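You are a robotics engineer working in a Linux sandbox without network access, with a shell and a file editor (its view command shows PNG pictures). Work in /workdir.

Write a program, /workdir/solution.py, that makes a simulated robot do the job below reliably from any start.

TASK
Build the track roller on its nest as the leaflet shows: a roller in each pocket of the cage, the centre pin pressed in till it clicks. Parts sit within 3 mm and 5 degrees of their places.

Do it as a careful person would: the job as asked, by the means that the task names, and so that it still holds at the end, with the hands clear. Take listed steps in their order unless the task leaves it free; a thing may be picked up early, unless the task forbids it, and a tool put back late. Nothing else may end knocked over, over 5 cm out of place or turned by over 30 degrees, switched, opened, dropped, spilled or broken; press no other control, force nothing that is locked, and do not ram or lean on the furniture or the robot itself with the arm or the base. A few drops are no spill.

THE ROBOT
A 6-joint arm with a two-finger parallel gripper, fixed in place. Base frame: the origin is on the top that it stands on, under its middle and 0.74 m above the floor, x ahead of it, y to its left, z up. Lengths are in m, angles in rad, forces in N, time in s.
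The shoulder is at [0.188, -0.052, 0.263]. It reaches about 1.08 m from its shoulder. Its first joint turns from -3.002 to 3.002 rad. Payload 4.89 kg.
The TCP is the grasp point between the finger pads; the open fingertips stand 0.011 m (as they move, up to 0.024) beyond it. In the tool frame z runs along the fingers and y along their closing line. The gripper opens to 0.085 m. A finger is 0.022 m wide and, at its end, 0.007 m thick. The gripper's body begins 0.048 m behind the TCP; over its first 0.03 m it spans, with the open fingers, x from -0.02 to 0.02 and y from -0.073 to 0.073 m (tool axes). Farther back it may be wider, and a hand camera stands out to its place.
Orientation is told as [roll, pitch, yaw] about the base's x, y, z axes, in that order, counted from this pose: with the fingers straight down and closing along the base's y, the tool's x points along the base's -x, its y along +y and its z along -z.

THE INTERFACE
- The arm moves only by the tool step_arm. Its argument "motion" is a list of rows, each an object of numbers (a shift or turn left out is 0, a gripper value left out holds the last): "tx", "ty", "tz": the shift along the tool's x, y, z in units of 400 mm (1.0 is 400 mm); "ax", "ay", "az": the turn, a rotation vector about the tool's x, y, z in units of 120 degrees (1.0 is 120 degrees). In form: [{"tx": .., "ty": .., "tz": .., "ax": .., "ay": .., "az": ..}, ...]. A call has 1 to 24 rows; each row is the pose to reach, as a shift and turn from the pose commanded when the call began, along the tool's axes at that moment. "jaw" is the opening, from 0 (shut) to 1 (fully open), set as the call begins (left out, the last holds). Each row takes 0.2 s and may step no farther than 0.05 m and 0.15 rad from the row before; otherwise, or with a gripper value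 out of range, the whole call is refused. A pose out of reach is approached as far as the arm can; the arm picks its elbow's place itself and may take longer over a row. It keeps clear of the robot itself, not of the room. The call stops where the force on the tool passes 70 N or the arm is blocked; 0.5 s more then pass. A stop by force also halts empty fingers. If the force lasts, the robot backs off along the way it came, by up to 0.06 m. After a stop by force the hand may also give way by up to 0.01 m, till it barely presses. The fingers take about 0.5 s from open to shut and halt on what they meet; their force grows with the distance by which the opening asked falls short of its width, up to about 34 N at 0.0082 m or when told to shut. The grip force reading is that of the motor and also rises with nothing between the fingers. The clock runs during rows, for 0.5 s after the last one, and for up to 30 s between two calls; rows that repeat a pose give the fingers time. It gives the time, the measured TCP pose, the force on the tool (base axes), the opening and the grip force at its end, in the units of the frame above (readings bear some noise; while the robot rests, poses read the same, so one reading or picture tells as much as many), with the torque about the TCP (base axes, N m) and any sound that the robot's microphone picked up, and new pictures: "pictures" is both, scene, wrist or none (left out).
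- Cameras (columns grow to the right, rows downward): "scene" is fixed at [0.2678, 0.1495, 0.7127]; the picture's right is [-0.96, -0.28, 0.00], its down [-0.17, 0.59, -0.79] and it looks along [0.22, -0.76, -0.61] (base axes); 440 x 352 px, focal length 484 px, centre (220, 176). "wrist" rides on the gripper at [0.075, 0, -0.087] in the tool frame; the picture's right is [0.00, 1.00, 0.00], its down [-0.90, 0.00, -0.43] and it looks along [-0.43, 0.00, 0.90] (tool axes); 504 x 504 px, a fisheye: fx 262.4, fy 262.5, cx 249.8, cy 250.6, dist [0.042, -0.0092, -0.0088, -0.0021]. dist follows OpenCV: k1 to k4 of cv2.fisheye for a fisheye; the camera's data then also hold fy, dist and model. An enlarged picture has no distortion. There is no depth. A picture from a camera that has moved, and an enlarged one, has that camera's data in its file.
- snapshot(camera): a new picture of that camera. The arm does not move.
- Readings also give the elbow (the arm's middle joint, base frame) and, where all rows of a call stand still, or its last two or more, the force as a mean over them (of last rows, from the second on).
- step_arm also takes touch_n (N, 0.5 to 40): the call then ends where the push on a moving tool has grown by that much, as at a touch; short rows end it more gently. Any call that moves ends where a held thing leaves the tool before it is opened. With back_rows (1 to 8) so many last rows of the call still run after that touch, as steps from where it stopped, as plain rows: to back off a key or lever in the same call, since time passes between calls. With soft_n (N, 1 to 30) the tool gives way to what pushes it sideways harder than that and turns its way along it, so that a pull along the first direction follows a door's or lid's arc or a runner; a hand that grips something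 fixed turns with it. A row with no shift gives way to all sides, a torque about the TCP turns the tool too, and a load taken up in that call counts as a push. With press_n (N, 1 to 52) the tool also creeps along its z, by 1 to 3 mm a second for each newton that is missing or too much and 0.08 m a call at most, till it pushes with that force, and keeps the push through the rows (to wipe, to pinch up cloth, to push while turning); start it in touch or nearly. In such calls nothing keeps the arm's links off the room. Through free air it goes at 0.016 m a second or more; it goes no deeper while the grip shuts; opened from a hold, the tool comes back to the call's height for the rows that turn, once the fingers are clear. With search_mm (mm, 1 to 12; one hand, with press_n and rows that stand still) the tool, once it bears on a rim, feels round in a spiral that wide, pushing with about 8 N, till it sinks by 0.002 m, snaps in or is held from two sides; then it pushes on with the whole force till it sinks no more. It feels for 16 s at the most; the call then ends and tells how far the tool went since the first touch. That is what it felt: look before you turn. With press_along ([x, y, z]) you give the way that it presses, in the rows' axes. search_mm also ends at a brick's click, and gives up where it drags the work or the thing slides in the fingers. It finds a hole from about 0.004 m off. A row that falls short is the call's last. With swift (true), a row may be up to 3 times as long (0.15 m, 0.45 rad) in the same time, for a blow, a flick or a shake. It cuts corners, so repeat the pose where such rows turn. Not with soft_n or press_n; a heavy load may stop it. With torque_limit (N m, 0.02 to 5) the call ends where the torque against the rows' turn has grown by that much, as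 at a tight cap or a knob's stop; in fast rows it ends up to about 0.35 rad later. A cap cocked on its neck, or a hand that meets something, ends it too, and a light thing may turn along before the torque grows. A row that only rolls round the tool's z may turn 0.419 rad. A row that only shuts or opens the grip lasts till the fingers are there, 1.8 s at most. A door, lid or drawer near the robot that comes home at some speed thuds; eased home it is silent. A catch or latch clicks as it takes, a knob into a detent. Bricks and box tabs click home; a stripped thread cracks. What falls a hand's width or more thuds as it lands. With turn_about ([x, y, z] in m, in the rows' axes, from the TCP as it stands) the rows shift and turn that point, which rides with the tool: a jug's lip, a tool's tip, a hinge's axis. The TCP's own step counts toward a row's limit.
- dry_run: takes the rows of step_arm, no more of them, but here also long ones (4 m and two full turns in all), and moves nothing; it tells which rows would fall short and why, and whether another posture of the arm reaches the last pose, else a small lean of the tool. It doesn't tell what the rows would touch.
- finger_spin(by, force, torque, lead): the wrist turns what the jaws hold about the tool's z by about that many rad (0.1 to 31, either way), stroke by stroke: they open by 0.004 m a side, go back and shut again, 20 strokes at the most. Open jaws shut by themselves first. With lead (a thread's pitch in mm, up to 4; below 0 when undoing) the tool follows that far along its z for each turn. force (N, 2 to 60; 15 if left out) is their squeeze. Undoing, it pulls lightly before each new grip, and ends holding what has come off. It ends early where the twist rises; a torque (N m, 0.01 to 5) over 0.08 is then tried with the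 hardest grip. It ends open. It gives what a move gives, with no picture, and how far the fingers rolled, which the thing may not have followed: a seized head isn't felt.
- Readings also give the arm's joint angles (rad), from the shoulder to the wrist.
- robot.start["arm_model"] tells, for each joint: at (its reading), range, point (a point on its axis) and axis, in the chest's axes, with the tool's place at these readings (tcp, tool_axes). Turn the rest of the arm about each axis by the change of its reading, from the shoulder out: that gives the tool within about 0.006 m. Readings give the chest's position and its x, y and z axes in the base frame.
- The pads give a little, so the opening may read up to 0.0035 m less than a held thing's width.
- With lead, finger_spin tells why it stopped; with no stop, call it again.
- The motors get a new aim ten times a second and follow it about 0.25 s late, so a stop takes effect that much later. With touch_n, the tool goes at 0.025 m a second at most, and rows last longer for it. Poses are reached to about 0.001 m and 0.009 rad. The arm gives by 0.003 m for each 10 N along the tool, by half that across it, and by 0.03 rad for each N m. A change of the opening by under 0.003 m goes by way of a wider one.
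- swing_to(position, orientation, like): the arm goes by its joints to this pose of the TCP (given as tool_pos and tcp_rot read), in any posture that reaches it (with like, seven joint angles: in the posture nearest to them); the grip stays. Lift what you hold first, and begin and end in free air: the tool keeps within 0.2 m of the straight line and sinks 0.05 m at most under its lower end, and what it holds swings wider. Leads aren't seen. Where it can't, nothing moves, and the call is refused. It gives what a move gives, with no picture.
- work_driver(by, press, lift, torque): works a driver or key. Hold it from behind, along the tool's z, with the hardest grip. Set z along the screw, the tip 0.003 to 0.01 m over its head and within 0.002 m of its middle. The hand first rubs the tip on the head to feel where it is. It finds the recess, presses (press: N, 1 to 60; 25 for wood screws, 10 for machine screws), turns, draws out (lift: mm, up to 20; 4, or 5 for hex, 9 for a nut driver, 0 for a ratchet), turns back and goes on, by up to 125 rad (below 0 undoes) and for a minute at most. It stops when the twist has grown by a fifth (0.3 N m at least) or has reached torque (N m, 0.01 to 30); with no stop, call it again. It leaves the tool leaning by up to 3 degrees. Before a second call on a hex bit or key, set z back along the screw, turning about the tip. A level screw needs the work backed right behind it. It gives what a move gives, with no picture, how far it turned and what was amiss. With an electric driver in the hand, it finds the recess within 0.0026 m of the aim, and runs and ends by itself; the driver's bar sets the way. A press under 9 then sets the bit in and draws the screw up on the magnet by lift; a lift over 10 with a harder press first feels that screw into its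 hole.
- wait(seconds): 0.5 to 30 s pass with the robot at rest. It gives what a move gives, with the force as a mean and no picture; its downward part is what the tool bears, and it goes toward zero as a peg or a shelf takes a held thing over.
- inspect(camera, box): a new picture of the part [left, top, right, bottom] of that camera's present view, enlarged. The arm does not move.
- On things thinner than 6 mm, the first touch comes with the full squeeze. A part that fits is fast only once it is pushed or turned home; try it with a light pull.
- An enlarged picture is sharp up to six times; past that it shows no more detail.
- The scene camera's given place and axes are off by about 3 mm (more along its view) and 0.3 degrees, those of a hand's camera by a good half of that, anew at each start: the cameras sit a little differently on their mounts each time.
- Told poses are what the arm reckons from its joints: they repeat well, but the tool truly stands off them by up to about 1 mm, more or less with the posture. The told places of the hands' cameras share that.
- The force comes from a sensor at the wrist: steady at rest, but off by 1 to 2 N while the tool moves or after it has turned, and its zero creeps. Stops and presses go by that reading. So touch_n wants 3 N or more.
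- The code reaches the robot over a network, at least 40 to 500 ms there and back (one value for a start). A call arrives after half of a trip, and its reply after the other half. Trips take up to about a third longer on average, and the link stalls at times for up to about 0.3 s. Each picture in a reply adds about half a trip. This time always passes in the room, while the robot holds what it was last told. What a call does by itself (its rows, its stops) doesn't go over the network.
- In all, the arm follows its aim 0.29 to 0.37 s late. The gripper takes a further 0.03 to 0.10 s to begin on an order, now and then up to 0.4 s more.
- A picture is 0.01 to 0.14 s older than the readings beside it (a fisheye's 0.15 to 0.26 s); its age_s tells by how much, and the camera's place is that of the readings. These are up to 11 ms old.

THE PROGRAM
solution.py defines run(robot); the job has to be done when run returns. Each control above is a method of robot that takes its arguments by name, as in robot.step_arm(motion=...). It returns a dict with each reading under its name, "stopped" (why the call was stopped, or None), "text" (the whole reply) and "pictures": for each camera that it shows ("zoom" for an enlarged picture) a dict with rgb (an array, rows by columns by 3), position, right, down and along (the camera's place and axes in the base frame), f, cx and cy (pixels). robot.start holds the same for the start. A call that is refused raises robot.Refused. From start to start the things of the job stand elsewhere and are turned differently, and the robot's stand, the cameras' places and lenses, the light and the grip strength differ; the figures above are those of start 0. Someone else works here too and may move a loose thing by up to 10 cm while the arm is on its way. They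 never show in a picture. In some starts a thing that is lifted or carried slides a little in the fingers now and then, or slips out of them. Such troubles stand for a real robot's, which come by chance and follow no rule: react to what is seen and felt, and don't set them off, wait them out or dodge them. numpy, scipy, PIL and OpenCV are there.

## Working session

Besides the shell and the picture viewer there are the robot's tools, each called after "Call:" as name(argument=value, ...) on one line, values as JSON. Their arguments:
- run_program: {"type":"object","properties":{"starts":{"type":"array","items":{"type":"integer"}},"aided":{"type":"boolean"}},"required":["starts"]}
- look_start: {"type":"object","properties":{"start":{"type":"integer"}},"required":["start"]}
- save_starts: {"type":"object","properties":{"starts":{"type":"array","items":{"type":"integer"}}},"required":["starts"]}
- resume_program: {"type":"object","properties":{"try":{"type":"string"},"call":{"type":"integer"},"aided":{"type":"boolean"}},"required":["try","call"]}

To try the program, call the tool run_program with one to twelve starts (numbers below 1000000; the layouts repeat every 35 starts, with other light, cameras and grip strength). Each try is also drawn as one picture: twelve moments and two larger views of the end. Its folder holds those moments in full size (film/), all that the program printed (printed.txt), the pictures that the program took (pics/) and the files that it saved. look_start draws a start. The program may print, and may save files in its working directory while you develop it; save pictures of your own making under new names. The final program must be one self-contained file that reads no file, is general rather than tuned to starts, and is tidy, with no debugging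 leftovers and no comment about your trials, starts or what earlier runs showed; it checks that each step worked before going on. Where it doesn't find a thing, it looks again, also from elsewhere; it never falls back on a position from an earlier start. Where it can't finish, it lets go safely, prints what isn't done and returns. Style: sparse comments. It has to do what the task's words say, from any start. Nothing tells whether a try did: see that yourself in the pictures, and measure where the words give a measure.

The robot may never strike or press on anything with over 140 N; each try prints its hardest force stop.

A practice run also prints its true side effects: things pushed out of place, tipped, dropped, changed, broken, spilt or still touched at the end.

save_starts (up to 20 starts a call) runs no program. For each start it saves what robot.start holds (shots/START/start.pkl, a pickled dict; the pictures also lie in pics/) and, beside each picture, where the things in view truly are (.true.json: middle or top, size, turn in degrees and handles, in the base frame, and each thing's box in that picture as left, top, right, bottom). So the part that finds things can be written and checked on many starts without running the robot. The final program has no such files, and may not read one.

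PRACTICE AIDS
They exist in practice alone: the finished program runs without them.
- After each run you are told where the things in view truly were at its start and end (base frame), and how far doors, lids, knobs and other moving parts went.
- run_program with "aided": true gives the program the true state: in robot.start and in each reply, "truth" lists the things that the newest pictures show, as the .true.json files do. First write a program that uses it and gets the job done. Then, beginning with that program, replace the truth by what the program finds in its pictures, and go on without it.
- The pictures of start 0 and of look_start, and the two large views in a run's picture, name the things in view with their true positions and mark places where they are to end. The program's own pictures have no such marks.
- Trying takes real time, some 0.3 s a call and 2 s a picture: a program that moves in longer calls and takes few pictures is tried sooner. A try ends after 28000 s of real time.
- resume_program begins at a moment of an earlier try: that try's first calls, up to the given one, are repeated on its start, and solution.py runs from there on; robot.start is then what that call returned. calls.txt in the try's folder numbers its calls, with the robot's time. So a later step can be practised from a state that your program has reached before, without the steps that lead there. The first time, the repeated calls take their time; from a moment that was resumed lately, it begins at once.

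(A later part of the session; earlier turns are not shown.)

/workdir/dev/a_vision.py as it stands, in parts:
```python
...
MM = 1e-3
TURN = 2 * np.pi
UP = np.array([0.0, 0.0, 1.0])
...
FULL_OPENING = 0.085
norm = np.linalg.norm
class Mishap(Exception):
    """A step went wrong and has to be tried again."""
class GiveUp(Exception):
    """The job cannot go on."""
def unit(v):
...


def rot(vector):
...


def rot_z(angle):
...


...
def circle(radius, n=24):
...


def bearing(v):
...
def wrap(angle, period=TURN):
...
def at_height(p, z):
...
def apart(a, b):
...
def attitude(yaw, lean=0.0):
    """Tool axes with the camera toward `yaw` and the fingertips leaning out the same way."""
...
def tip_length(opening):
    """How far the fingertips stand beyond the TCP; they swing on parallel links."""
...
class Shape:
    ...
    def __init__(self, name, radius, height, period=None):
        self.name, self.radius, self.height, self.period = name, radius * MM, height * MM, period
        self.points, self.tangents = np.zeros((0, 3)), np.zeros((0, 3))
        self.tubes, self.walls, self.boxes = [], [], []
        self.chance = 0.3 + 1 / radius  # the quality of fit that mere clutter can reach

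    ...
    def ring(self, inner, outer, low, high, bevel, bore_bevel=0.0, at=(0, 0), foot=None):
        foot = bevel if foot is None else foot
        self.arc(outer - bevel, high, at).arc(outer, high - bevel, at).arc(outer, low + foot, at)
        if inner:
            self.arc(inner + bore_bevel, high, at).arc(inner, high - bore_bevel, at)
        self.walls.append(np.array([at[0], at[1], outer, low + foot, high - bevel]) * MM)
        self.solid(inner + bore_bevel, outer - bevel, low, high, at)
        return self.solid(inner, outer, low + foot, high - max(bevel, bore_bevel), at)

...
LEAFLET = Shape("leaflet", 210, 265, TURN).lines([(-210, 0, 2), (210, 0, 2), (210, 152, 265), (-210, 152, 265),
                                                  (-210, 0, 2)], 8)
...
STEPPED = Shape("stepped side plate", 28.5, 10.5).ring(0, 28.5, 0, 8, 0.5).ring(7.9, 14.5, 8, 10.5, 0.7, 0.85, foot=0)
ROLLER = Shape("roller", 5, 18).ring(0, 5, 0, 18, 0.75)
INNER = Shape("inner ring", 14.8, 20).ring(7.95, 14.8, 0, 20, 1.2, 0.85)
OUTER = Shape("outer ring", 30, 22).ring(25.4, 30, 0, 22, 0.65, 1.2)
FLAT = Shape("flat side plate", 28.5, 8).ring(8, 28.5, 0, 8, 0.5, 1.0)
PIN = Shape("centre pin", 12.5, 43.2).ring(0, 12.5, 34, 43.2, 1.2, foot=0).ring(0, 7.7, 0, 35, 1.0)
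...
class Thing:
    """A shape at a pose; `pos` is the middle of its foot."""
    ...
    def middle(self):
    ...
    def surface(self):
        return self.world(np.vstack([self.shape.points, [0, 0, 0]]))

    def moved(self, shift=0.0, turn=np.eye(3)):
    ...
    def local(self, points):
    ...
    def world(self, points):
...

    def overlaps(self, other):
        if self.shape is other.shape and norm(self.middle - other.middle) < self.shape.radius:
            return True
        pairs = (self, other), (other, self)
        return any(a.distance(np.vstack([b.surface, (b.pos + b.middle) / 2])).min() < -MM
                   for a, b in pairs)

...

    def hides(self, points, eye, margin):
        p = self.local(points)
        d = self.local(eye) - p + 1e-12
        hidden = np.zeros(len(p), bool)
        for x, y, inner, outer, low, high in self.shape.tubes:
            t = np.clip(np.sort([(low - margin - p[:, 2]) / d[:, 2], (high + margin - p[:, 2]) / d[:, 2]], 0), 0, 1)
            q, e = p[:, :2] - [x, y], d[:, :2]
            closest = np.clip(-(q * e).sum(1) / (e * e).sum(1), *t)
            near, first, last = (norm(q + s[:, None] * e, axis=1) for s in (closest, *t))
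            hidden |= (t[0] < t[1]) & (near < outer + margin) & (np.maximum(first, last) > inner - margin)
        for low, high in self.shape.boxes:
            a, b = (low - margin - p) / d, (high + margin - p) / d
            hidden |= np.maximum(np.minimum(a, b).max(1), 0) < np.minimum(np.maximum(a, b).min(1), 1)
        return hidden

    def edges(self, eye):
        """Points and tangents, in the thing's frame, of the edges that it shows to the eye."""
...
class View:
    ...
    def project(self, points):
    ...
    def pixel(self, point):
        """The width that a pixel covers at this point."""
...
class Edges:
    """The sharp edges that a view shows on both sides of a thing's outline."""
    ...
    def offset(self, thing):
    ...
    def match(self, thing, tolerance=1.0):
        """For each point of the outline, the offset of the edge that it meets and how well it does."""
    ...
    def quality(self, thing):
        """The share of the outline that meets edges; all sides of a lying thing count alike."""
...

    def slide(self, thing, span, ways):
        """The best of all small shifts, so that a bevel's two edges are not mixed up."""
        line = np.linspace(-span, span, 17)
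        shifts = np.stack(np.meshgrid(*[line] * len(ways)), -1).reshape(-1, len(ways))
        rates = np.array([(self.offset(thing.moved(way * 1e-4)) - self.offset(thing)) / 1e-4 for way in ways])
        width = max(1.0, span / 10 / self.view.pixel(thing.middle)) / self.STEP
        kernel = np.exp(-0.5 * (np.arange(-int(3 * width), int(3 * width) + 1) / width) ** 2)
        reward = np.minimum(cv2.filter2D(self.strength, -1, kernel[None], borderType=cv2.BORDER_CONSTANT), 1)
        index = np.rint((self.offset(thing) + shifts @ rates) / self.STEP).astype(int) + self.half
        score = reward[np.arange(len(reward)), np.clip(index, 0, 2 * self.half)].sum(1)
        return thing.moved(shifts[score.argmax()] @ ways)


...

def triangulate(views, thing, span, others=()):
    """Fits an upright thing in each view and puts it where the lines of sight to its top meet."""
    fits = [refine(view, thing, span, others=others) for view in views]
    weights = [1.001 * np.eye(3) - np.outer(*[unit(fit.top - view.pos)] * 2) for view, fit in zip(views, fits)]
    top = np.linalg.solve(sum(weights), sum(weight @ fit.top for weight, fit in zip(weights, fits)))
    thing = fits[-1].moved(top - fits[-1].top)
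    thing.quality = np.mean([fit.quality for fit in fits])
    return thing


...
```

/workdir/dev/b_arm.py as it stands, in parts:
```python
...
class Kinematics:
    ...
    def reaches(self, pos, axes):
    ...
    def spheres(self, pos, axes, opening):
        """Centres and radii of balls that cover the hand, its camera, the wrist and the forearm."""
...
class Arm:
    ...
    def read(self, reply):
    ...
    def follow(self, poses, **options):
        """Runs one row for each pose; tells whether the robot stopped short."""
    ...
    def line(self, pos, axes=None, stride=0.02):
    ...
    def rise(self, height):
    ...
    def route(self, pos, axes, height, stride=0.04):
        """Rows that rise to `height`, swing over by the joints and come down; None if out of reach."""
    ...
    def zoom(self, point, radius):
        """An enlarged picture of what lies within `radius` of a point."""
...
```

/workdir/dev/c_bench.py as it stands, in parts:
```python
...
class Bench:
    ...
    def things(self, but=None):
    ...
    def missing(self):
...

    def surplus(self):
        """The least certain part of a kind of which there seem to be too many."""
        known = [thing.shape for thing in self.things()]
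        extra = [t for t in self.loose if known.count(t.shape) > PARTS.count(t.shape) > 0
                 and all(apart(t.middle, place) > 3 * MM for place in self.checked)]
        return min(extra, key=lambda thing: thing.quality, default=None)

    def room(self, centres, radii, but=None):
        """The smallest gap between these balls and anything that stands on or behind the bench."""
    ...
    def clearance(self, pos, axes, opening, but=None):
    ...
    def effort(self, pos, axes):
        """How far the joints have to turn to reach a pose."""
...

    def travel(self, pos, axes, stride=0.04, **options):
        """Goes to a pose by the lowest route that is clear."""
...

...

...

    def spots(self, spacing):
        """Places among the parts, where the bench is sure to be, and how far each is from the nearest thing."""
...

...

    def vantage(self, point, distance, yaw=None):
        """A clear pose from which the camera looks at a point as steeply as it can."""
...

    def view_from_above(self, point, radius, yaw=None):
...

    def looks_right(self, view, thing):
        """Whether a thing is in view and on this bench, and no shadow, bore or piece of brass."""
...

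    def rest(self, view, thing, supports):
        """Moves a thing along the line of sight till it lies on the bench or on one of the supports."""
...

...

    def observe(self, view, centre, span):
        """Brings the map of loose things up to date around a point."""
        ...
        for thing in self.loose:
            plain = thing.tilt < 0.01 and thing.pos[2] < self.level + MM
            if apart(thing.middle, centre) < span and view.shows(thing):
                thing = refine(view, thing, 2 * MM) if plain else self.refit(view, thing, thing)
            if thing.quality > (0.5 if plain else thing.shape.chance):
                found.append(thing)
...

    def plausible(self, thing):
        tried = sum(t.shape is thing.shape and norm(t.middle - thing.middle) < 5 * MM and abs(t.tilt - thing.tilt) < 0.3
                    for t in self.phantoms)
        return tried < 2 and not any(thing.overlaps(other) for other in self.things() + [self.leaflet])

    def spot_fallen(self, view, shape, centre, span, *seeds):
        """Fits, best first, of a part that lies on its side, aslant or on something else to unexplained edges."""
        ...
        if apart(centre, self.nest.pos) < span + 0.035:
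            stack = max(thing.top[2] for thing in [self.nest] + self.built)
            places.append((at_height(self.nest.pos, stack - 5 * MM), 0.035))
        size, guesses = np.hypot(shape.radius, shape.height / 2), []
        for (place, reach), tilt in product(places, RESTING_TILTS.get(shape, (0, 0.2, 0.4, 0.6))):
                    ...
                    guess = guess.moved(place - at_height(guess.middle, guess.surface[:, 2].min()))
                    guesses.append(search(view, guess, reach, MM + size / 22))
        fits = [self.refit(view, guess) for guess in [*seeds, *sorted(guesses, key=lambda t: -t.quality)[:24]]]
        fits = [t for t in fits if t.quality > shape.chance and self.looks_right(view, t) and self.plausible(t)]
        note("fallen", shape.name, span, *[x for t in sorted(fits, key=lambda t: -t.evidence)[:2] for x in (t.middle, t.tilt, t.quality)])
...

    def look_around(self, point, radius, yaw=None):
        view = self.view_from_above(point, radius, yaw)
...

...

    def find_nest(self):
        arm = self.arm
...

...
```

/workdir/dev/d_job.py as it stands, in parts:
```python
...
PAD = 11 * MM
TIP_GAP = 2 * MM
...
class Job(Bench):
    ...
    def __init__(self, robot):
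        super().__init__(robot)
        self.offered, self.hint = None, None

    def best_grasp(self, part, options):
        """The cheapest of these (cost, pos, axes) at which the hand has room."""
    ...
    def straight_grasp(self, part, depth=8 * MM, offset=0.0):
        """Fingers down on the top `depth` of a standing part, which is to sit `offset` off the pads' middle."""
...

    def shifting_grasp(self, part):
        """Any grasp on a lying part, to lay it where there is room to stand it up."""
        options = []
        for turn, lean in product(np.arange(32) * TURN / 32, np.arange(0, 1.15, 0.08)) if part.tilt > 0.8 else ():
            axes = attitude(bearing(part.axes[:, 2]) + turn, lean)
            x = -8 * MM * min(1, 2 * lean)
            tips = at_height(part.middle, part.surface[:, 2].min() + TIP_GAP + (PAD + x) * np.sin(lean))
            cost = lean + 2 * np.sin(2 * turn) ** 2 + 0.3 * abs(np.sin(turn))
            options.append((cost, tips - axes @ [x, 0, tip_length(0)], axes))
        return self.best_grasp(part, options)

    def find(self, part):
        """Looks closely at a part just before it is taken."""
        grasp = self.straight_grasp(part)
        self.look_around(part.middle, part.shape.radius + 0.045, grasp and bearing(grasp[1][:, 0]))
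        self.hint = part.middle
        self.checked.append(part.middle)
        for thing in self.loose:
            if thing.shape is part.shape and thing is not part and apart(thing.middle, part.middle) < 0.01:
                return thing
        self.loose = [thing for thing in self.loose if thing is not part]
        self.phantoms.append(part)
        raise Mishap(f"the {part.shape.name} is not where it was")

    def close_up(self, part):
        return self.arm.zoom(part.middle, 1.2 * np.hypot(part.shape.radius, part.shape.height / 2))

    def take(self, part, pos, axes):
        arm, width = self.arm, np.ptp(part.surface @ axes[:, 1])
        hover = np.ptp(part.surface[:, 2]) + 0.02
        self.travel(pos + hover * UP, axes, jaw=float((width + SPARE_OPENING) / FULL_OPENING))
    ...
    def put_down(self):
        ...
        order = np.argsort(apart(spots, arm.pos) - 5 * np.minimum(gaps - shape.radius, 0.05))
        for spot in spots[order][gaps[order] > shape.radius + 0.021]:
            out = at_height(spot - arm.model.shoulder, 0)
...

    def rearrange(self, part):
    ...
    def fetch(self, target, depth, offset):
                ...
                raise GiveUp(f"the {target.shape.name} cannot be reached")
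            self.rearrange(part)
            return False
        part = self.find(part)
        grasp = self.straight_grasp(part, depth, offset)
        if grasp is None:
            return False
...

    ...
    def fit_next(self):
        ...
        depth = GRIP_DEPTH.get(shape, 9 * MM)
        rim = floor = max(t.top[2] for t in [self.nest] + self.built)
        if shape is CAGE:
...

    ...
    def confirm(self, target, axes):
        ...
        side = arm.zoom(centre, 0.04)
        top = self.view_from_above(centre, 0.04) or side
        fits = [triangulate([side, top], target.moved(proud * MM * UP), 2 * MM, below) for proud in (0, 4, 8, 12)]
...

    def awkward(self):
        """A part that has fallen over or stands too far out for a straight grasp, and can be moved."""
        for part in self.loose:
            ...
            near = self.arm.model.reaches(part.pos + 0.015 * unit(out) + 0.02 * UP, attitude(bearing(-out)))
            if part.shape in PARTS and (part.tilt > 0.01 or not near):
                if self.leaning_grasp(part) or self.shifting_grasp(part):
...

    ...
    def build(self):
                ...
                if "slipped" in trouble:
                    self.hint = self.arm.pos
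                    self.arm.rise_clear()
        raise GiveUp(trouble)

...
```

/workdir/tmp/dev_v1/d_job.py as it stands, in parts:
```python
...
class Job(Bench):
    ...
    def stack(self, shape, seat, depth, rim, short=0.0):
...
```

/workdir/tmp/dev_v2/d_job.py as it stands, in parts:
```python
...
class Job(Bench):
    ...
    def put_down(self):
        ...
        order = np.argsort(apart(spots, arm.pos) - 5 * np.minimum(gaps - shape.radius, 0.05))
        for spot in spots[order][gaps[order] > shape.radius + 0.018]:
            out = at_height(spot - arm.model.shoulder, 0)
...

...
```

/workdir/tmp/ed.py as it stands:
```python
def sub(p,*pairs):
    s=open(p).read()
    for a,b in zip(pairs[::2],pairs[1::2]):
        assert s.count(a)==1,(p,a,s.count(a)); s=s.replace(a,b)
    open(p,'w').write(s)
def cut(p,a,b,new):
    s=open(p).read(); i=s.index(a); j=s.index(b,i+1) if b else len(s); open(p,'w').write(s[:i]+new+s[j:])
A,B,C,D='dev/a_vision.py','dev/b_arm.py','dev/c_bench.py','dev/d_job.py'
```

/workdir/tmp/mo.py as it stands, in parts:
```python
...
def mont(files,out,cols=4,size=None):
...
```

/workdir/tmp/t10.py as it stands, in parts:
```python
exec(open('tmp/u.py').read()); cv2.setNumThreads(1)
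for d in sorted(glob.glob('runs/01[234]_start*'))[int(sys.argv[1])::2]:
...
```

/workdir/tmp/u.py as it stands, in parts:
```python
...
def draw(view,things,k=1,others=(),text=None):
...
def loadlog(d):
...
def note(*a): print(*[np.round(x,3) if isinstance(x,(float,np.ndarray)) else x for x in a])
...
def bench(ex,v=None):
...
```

View /workdir/tmp/a.png

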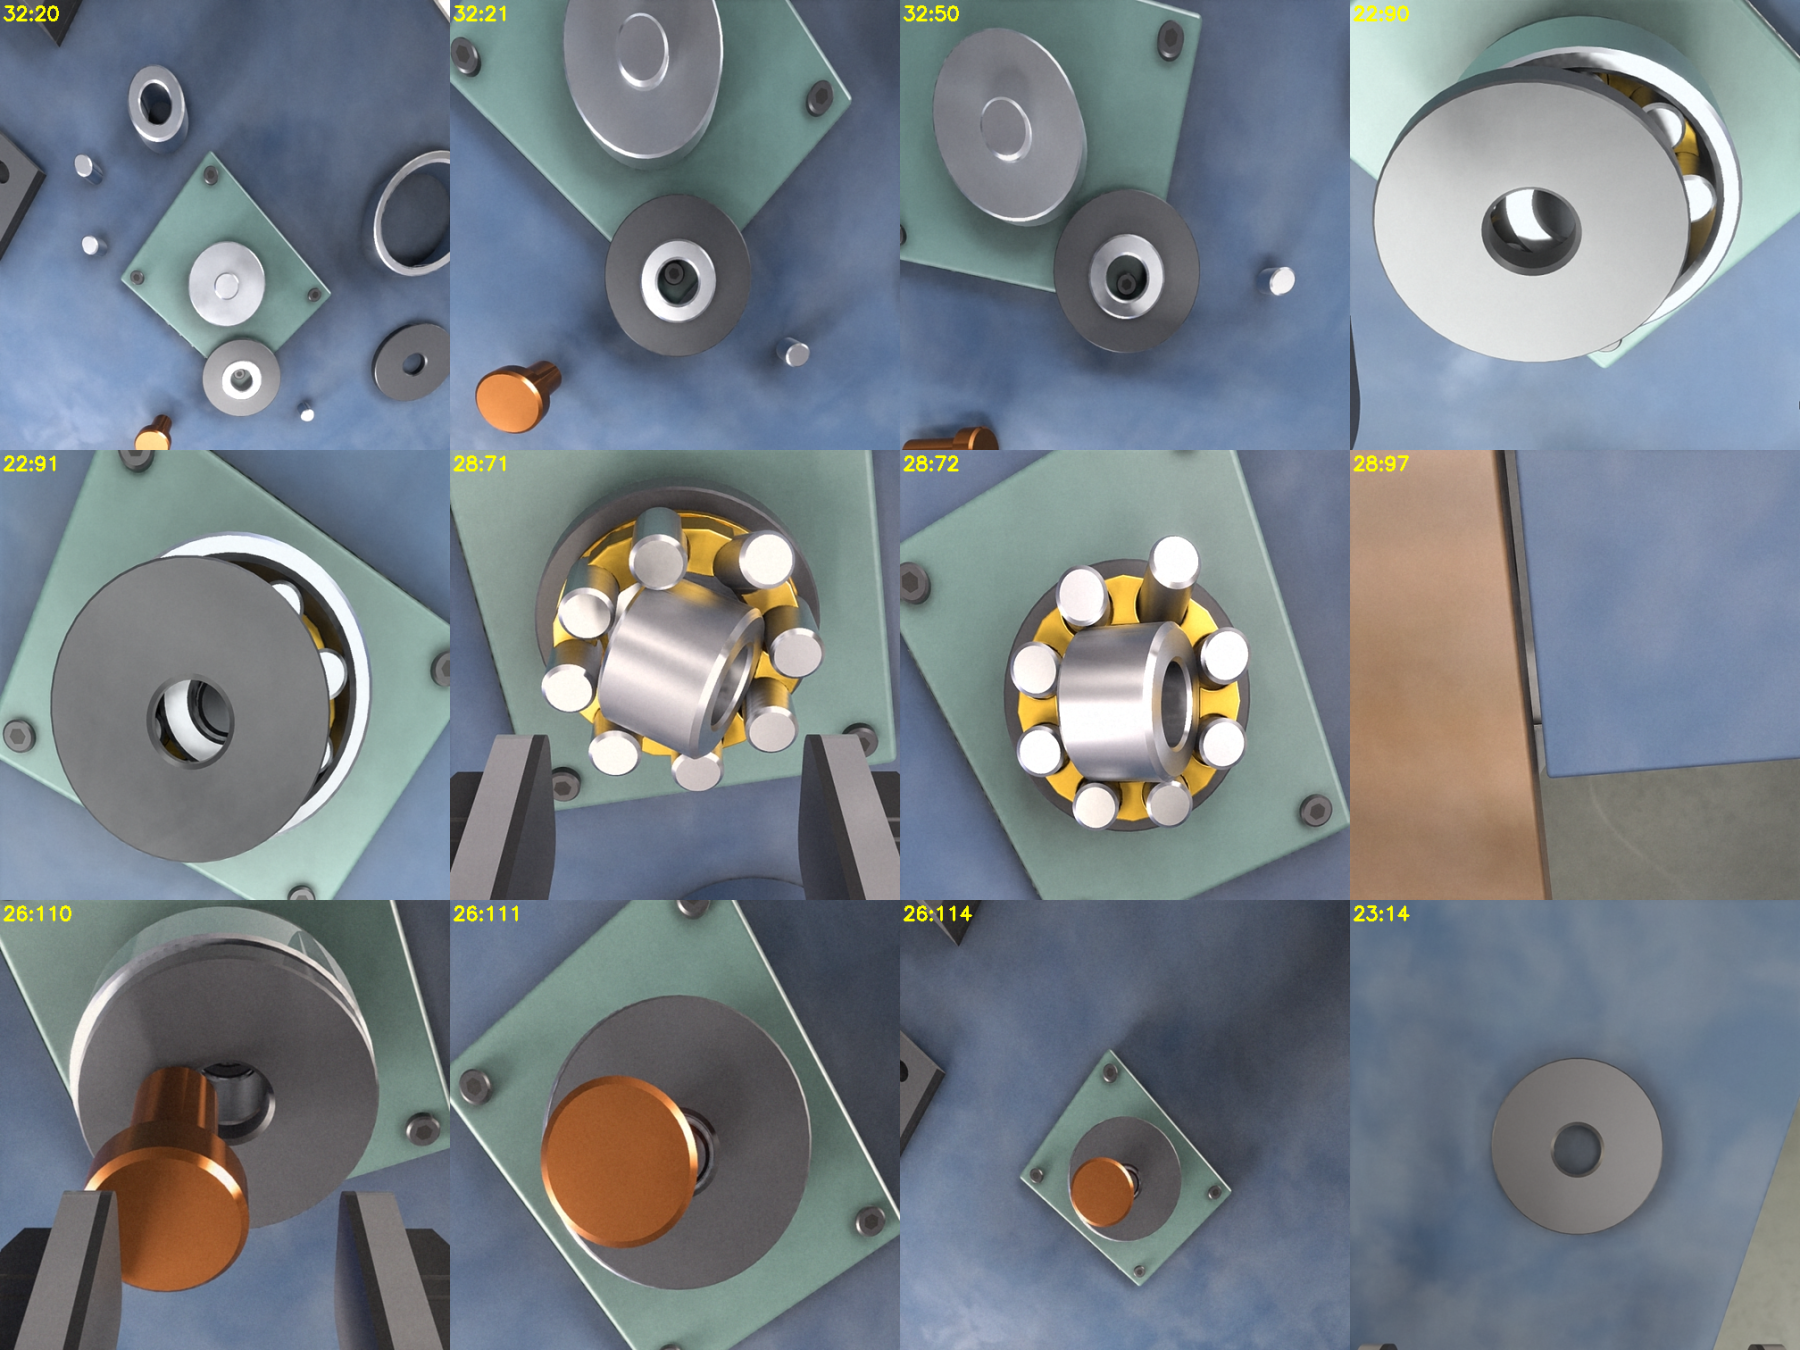

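```bash
cd /workdir && python3 - <<'E'
exec(open('/workdir/tmp/ed.py').read())
cut(A,'    def overlaps','    def hides','''    def upright(self):
        return Thing(self.shape, self.middle - self.shape.height / 2 * UP, rot_z(self.yaw), self.quality)

    def overlaps(self, other, depth=MM, hollow=False):
        if self.shape is other.shape and norm(self.middle - other.middle) < self.shape.radius:
            return True
        return any(a.distance(b.surface, hollow or a.shape is OUTER).min() < -depth
                   or not hollow and a.distance((b.pos + b.middle)[None] / 2, a.shape is OUTER)[0] < -depth
                   for a, b in ((self, other), (other, self)))

    def distance(self, points, hollow=False):
        """How far points lie outside the thing; its bore counts as filled unless it is taken as hollow."""
        p = self.local(points)
        x, y, z = p.T
        if self.shape is LEAFLET:
            solids = [[np.abs(x) - self.shape.radius, 0.5 * z - 0.866 * y, z - self.shape.height]]
        else:
            solids = [np.maximum(low - p, p - high).T for low, high in self.shape.boxes]
            for tx, ty, inner, outer, low, high in self.shape.tubes:
                r = np.hypot(x - tx, y - ty)
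                solids.append([np.maximum(r - outer, inner - r if hollow else -1), np.maximum(low - z, z - high)])
        return np.min([norm(np.maximum(s, 0), axis=0) + np.minimum(np.max(s, 0), 0) for s in solids], 0)

''')
sub(A,"        return self.world(np.vstack([self.shape.points, [0, 0, 0]]))\n","        return self.world(np.vstack([self.shape.points, self.shape.underside]))\n",
"self.points, self.tangents = np.zeros((0, 3)), np.zeros((0, 3))","self.points = self.tangents = self.underside = np.zeros((0, 3))",
'''        self.walls.append(np.array([at[0]''','''        for r in np.linspace(inner + bore_bevel, outer - bevel, int((outer - inner) / 5) + 2):
            self.underside = np.vstack([self.underside, (at_height(at, low) + circle(r, int(r) + 2)) * MM])
        self.walls.append(np.array([at[0]''')
cut(A,'    def slide(self','def triangulate','''    def rate(self, thing, shifts, ways):
        """How well the outline meets edges after each of these small shifts along `ways`."""
        rates = np.array([(self.offset(thing.moved(way * 1e-4)) - self.offset(thing)) / 1e-4 for way in ways])
        width = max(1.0, shifts.max() / 10 / self.view.pixel(thing.middle)) / self.STEP
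        kernel = np.exp(-0.5 * (np.arange(-int(3 * width), int(3 * width) + 1) / width) ** 2)
        reward = np.minimum(cv2.filter2D(self.strength, -1, kernel[None], borderType=cv2.BORDER_CONSTANT), 1)
        index = np.rint((self.offset(thing) + shifts @ rates) / self.STEP).astype(int) + self.half
        return reward[np.arange(len(reward)), np.clip(index, 0, 2 * self.half)].sum(1)


LEVEL, SPACE = np.eye(3)[:2], np.eye(3)


def refine(views, thing, span=1.2 * MM, ways=LEVEL, turns=(), others=()):
    """Fits the outline to one view or several by shifts along `ways` and turns about `turns`."""
    found = [Edges(view, thing, span, others) for view in np.atleast_1d(views)]
    if min(len(edges.points) for edges in found) < 12:
        return Thing(thing.shape, thing.pos, thing.axes)
    widest = max(2.0, 0.5 * span / found[0].view.pixel(thing.middle) * bool(len(turns)))
    turns = list(turns) + [thing.axes[:, 2]] * bool(thing.shape.period)
    moves = np.array([np.r_[w, 0, 0, 0] * MM for w in ways] + [np.r_[0, 0, 0, t] * 0.05 for t in turns])

    def offsets(pose):
        return np.concatenate([edges.offset(pose) for edges in found])

    # Trying all small shifts first keeps a bevel's two edges from being mixed up.
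    shifts = np.array(list(product(np.linspace(-span, span, 17), repeat=len(ways))))
    thing = thing.moved(shifts[sum(edges.rate(thing, shifts, ways) for edges in found).argmax()] @ ways)
    for tolerance in np.r_[np.geomspace(widest, 1, int(2 * widest)), 1, 1]:
        now, (target, weight) = offsets(thing), np.hstack([edges.match(thing, tolerance) for edges in found])
        rates = np.array([offsets(thing.moved(m[:3], rot(m[3:]))) - now for m in moves * 0.01]) / 0.01
        move = np.linalg.solve(rates * weight @ rates.T + np.eye(len(moves)), rates * weight @ (target - now)) @ moves
        thing = thing.moved(move[:3], rot(move[3:]))
    thing.quality = np.mean([edges.quality(thing) for edges in found])
    thing.evidence = thing.quality ** 3 * len(found[0].points)
    return thing


''')
cut(C,'    def rest(','    def observe','''    def rest(self, view, thing, supports=()):
        """Lets a thing sink along the line of sight till it lies on the bench or on one of the supports."""
        ray = (view.pos - thing.middle) / (view.pos - thing.middle)[2]
        thing = thing.moved((self.level - thing.surface[:, 2].min()) * ray)
        lift = max([t.surface[:, 2].max() - self.level for t in supports], default=0.0)
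        for step in (4 * MM, 0.7 * MM):
            while lift > 0 and not any(thing.moved((lift - step) * ray).overlaps(t, 0.4 * MM, True) for t in supports):
                lift -= step
        return thing.moved(max(lift, 0) * ray)

    def refit(self, view, guess):
        """Fits a thing that may lie aslant, or on something else."""
        near = [t for t in self.things() if apart(t.middle, guess.middle) < t.shape.radius + guess.shape.size]
        fits = []
        for supports in ([], near) if near else ([],):
            thing = guess
            for span in (3 * MM, 1.5 * MM, MM):
                thing = refine(view, self.rest(view, thing, supports), span, turns=thing.axes.T[:2])
            fits.append(thing)
            if guess.tilt < 0.01:
                fits.append(refine(view, self.rest(view, guess, supports), 3 * MM))
        return max(fits, key=lambda fit: fit.quality + self.plausible(fit, 3 * MM))

    def stands(self, thing):
        return thing.tilt < 0.01 and thing.pos[2] < self.level + MM

''')
sub(A,"        self.chance =","        self.size = np.hypot(self.radius, self.height / 2)\n        self.chance =")
sub(D,"1.2 * np.hypot(part.shape.radius, part.shape.height / 2)","1.2 * part.shape.size")
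sub(C,'''            plain = thing.tilt < 0.01 and thing.pos[2] < self.level + MM
''','',"refine(view, thing, 2 * MM) if plain else self.refit(view, thing, thing)","refine(view, thing, 2 * MM)","0.5 if plain else","0.5 if self.stands(thing) else",
"def plausible(self, thing):","def plausible(self, thing, depth=MM):","thing.overlaps(other) for","thing.overlaps(other, depth) for",
"size, guesses = np.hypot(shape.radius, shape.height / 2), []","guesses = []","MM + size / 22","MM + shape.size / 22",
"self.looks_right(view, t) and self.plausible(t)]","self.looks_right(view, t) and self.plausible(t, 3 * MM)]",
'''            stack = max(thing.top[2] for thing in [self.nest] + self.built)
            places.append((at_height(self.nest.pos, stack - 5 * MM), 0.035))
''','''            places += [(at_height(self.nest.pos, self.stack() - depth), 0.035) for depth in (0.0, 0.01)]
''',
'''    def surplus(self):''','''    def stack(self):
        return max(thing.top[2] for thing in [self.nest] + self.built)

    def headroom(self):
        """The height up to which a part may reach that is not where it is thought to be."""
        strays = [] if self.arm.held or not self.loose else self.missing()
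        return max([self.level + PIN.height] + [self.stack() + shape.height for shape in strays])

    def surplus(self):''')
sub(C,"strays = [] if self.arm.held or not self.loose else self.missing()","strays = self.missing() if self.ground and not self.arm.held else []")
cut(C,'    def travel','    def spots','''    def plan(self, pos, axes, opening, stride=0.04):
        """Rows for the lowest clear route to a pose, or None."""
        arm, headroom, best = self.arm, self.headroom(), (MM, None)

        def gap(p, a):
            centres, radii = arm.model.spheres(p, a, opening)
            load = arm.load(p, a).surface[::4] if arm.held else [p + a[:, 2] * tip_length(0)]
            centres, radii = np.vstack([centres, load]), np.r_[radii, np.zeros(len(load))]
            return min(self.room(centres, radii), (centres[:, 2] - radii).min() - headroom)

        for height in min(pos[2], arm.aim[2]) + np.r_[np.arange(0, 0.12, 0.01), np.arange(0.12, 0.4, 0.04)]:
            poses = arm.route(pos, axes, height, stride)
            if poses is None:
                break
            worst = min(gap(p, a) for p, a in poses
                        if p[2] > height - 1e-4 or min(apart(p, pos), apart(p, arm.aim)) > 1e-4)
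            if worst > best[0] + MM:
                best = worst, poses + [(pos, axes)]
            if worst > 0.0065:
                break
        return best[1]

    def travel(self, pos, axes, stride=0.04, **options):
        """Goes to a pose, directly or else by way of the open air nearer to the arm's base."""
        arm, opening = self.arm, max(self.arm.opening, options.get("jaw", 0) * FULL_OPENING)
        for end in (arm.aim, pos, None):
            poses = self.plan(pos, axes, opening, stride)
            arrives = poses is not None
            if not arrives and end is not None:
                out = unit(at_height(end - arm.model.shoulder, 0))
                poses = self.plan(at_height(arm.model.shoulder + 0.45 * out, 0.3), attitude(bearing(-out)), opening)
            if poses is None:
                break
            if arm.follow(poses, **options):
                arm.rise(0.02)
                raise Mishap("the arm was stopped on its way")
            if arrives:
                return
        raise Mishap("there is no clear way for the arm")

''')
cut(C,'    def vantage','    def looks_right','''    def vantage(self, point, distance, yaw, slant):
        """A clear pose from which the camera looks at a point, as nearly as it can `slant` off the plumb line."""
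        arm, options = self.arm, []
        for lean, angle in sorted(product(np.arange(0, 0.9, 0.2), np.arange(-0.2, 0.7, 0.2)),
                                  key=lambda pair: abs(abs(pair[1] - pair[0]) - slant) + 0.7 * pair[0]):
            for turn in wrap(np.arange(24) * TURN / 24):
                axes = attitude(turn + (bearing(arm.aim_axes[:, 0]) if yaw is None else yaw), lean)
                pos = point - distance * axes @ [-np.sin(angle), 0, np.cos(angle)] - axes @ arm.camera
                pos[2] = max(pos[2], self.headroom() + 0.007 + tip_length(0))
                if arm.model.reaches(pos + 0.02 * UP, axes) and arm.model.reaches(pos, axes):
                    options.append((self.effort(pos, axes) if yaw is None else abs(turn), pos, axes))
            for _, pos, axes in sorted(options, key=lambda option: option[0]):
                if self.clearance(pos, axes, FULL_OPENING) > 0.008:
                    return pos, axes
            options.clear()
        raise Mishap("there is no place to look from")

    def look_at(self, point, radius, yaw=None, slant=0.0):
        self.travel(*self.vantage(point, max(0.15, 1.85 * radius), yaw, slant), jaw=1.0)
        return self.arm.zoom(point, radius)

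''')
cut(C,'    def look_around','    def find_nest','''    def examine(self, guess):
        """Measures, from aside and from above, a part that does not simply stand on the bench."""
        side, top = (self.look_at(guess.middle, guess.shape.radius + 0.045, slant=slant) for slant in (0.6, 0.0))
        seeds = self.spot_fallen(top, guess.shape, guess.middle, 0.015, guess)[:3] + [guess]
        fits = []
        for thing in seeds + [seeds[0].upright()] * bool(seeds[0].tilt < 0.5):
            thing = refine(side, thing, 0.012, [unit(top.pos - thing.middle)])
            for span in (3 * MM, 1.5 * MM):
                thing = refine([side, top], thing, span, SPACE, thing.axes.T[:2])
            if thing.tilt < 1.2 * MM / thing.shape.radius:
                thing = thing.upright()
            if thing.surface[:, 2].min() < self.level + 3 * MM:
                thing = self.rest(top, thing)
            thing = refine(top, thing)
            thing.quality = (thing.quality + refine(side, thing, others=self.things()).quality) / 2
            thing.quality *= self.looks_right(top, thing) and self.plausible(thing, 3 * MM)
            fits.append(thing)
        note("examine", guess.shape.name, *[x for t in fits for x in (t.middle, "%.2f %.2f" % (t.tilt, t.quality))])
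        return max(fits, key=lambda fit: fit.quality)

    def look_around(self, point, radius, yaw=None):
        view = self.look_at(point, radius, yaw)
        self.observe(view, point, radius)
        return view

    def survey(self):
        for x, y in ((-0.24, -0.12), (0, -0.12), (0.26, -0.12), (0.26, 0.08), (0, 0.08), (-0.24, 0.08)):
            with suppress(Mishap):
                self.look_around(self.nest.world(np.array([x, y, 0])), 0.17)
        feet = self.leaflet.world(np.array([[-0.15, 0, 0], [0.15, 0, 0]]))
        self.ground = Delaunay(np.vstack([feet] + [thing.surface[::20] for thing in self.things()])[:, :2])
        note(" ".join("%s %.2f" % (t.shape.name[:3], t.quality) for t in self.loose))

    def seek(self, hint):
        """Looks for what is missing, first near the hint and then ever farther from it."""
        grid = np.stack(np.meshgrid(np.arange(-0.31, 0.43, 0.14), np.arange(-0.2, 0.3, 0.14), [0.0]), -1)
        grid = self.nest.world(grid.reshape(-1, 3))
        hint, doubtful = at_height(hint, self.level), []
        for point, radius in [(hint, 0.13)] + [(p, 0.11) for p in grid[np.argsort(apart(grid, hint))]]:
            with suppress(Mishap):
                view = self.look_around(point, radius)
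                for shape in self.missing():
                    for fit in map(self.examine, self.spot_fallen(view, shape, point, radius)[:1]):
                        if fit.quality > shape.chance + 0.1:
                            self.loose.append(fit)
                        elif fit.quality > shape.chance and apart(fit.middle, hint) < 0.13:
                            doubtful.append(fit)
            if not self.missing():
                return
        doubtful = [thing for thing in doubtful if thing.shape in self.missing()]
        if not doubtful:
            raise GiveUp("cannot find the " + " or the ".join(shape.name for shape in self.missing()))
        self.loose.append(max(doubtful, key=lambda thing: thing.quality - thing.shape.chance))

''')
cut(D,'    def find(self','    def close_up','''    def find(self, part):
        """Looks closely at a part just before it is taken."""
        self.hint = part.middle
        self.checked.append(part.middle)
        if self.stands(part):
            grasp = self.straight_grasp(part)
            self.look_around(part.middle, part.shape.radius + 0.045, grasp and bearing(grasp[1][:, 0]))
        else:
            self.loose.remove(part)
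            fit = self.examine(part)
            self.loose += [fit] * bool(fit.quality > part.shape.chance)
        self.loose = [thing for thing in self.loose if thing is not part]
        for thing in self.loose:
            if thing.shape is part.shape and apart(thing.middle, part.middle) < 0.01:
                return thing
        self.phantoms.append(part)
        raise Mishap(f"the {part.shape.name} is not where it was")

''')
sub(D,"self.view_from_above(centre, 0.04) or side","self.look_at(centre, 0.04)",
"shape.radius + 0.021","shape.radius + 0.01","max(t.top[2] for t in [self.nest] + self.built)","self.stack()",
"(part.tilt > 0.01 or not near)","not (self.stands(part) and near)",
'"""A part that has fallen over or stands too far out for a straight grasp, and can be moved."""','"""A part that has fallen or stands too far out for a straight grasp, and can be moved."""',
"        self.offered, self.hint = None, None\n","        self.offered, self.hint, self.shaken = None, None, False\n",
'''            self.rearrange(part)
        else:
''','''            self.rearrange(part)
        elif self.shaken:
            self.shaken, self.offered = False, self.built.pop() if self.built else None
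        else:
''','''                    self.hint = self.arm.pos
''','''                    self.hint = self.arm.pos
                    self.shaken |= apart(self.hint, self.nest.pos) < 0.04
''')
cut(D,'    def shifting_grasp','    def find(self','''    def shifting_grasp(self, part):
        """Any grasp on a lying part, to lay it where there is room to stand it up."""
        options, low, high = [], part.surface[:, 2].min() + TIP_GAP, part.surface[:, 2].max() - 5 * MM
        for turn, lean in product(np.arange(32) * TURN / 32, np.arange(0, 1.15, 0.08)) if part.tilt > 0.6 else ():
            axes = attitude(bearing(part.axes[:, 2]) + turn, lean)
            x, by_ends = -8 * MM * min(1, 2 * lean), abs(np.cos(turn)) < 0.1
            for z in np.arange(low, high if by_ends else part.middle[2], 3 * MM):
                tips = at_height(part.middle, z + (PAD + x) * np.sin(lean))
                cost = lean + 2 * np.sin(2 * turn) ** 2 + 0.3 * abs(np.sin(turn)) + 20 * (z - low)
                reach = tip_length(min(np.ptp(part.surface @ axes[:, 1]), 2 * part.shape.radius))
                options.append((cost, tips - axes @ [x, 0, reach], axes))
        return self.best_grasp(part, options)

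''')
E
cat > tmp/t12.py <<'E'
exec(open('tmp/u.py').read()); cv2.setNumThreads(1)
ims=[]
for r,s,k0,ks,sh,p in ((15,32,20,(22,21),STEPPED,(.6,-.52)),(15,22,94,(90,91),FLAT,(.39,-.595)),(15,26,114,(112,113),PIN,(.587,-.469)),(15,28,75,(71,72),INNER,(.7,.14)),(13,1,22,(25,24),OUTER,(.62,-.557)),(13,10,17,(22,18),PIN,(.649,-.523)),(13,8,21,(21,22),ROLLER,(.763,-.37)),(15,28,96,(96,97),INNER,(.371,-.079))):
    V,ex=loadlog(f'runs/0{r}_start{s}'); b=bench(ex,V[k0]); t0=time.time(); b.loose=[t for t in b.loose if t.shape is not sh or sh is ROLLER]
    g=b.spot_fallen(V[k0],sh,np.r_[p,0],.11)
    if not g: continue
    b.look_at=lambda p,r,slant:V[ks[slant==0]]
    f=b.examine(g[0]); print(time.time()-t0)
    for k in ks:
        v=V[k]; im=draw(v,[f],3); c=(v.project(f.middle)*3).astype(int); h=int(3*1.3*sh.size/v.pixel(f.middle))
        im=im[max(c[1]-h,0):c[1]+h,max(c[0]-h,0):c[0]+h].copy(); cv2.putText(im,'%.2f'%f.quality,(3,25),0,1,(0,255,255),2); ims.append(im)
mont(ims,'tmp/a.png',6,320)
E
python3 tmp/t12.py
```

```text
fallen stepped side plate 0.11 [ 0.604 -0.526  0.018] 0.093 0.654 [ 0.604 -0.526  0.018] 0.088 0.652
fallen stepped side plate 0.015 [ 0.604 -0.527  0.018] 0.062 0.532 [ 0.604 -0.527  0.019] 0.085 0.53
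examine stepped side plate [ 0.604 -0.527  0.016] 0.00 0.00 [ 0.604 -0.527  0.016] 0.00 0.70 [ 0.604 -0.527  0.016] 0.00 0.00 [ 0.604 -0.527  0.016] 0.00 0.70 [ 0.604 -0.527  0.016] 0.00 0.70
7.73900842666626
fallen flat side plate 0.11 [ 0.388 -0.596  0.065] 0.237 0.341 [ 0.388 -0.596  0.065] 0.247 0.337
fallen flat side plate 0.015 [ 0.387 -0.596  0.059] 0.005 0.46
examine flat side plate [ 0.387 -0.596  0.059] 0.00 0.67 [ 0.387 -0.596  0.059] 0.00 0.67 [ 0.387 -0.596  0.059] 0.00 0.67
7.928756475448608
fallen centre pin 0.11
fallen inner ring 0.11
fallen outer ring 0.11 [ 0.62  -0.556  0.023] 0.326 0.537 [ 0.62  -0.556  0.023] 0.346 0.522
fallen outer ring 0.015 [ 0.622 -0.554  0.021] 0.358 0.465 [ 0.62  -0.557  0.021] 0.38 0.455
examine outer ring [ 0.622 -0.554  0.02 ] 0.33 0.46 [ 0.62  -0.557  0.021] 0.39 0.58 [ 0.62  -0.557  0.021] 0.39 0.58 [ 0.62  -0.557  0.021] 0.39 0.58 [ 0.622 -0.554  0.021] 0.04 0.00
5.86085057258606
fallen centre pin 0.11 [ 0.649 -0.523  0.012] 1.319 0.608 [ 0.649 -0.523  0.012] 1.321 0.597
fallen centre pin 0.015 [ 0.652 -0.522  0.01 ] 1.43 0.62 [ 0.652 -0.522  0.01 ] 1.43 0.61
examine centre pin [ 0.652 -0.522  0.01 ] 1.43 0.63 [ 0.652 -0.522  0.01 ] 1.43 0.63 [ 0.649 -0.522  0.011] 1.45 0.44 [ 0.652 -0.522  0.01 ] 1.42 0.60
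9.357914209365845
fallen roller 0.11 [ 0.762 -0.368  0.005] 1.639 0.591 [ 0.762 -0.368  0.005] 1.503 0.541
fallen roller 0.015 [ 0.763 -0.37   0.005] 1.6 0.709 [ 0.763 -0.37   0.005] 1.598 0.7
examine roller [ 0.763 -0.37   0.005] 1.58 0.67 [ 0.763 -0.37   0.005] 1.58 0.66 [ 0.763 -0.37   0.005] 1.62 0.63 [ 0.763 -0.37   0.005] 1.58 0.66
6.060995578765869
fallen inner ring 0.11 [ 0.376 -0.085  0.016] 1.407 0.493 [ 0.376 -0.084  0.015] 1.481 0.477
fallen inner ring 0.015 [ 0.375 -0.086  0.015] 1.597 0.464 [ 0.375 -0.086  0.015] 1.616 0.443
examine inner ring [ 0.372 -0.087  0.016] 1.69 0.42 [ 0.375 -0.086  0.016] 1.69 0.44 [ 0.373 -0.086  0.016] 1.45 0.40 [ 0.375 -0.086  0.016] 1.41 0.46
6.132714033126831
```

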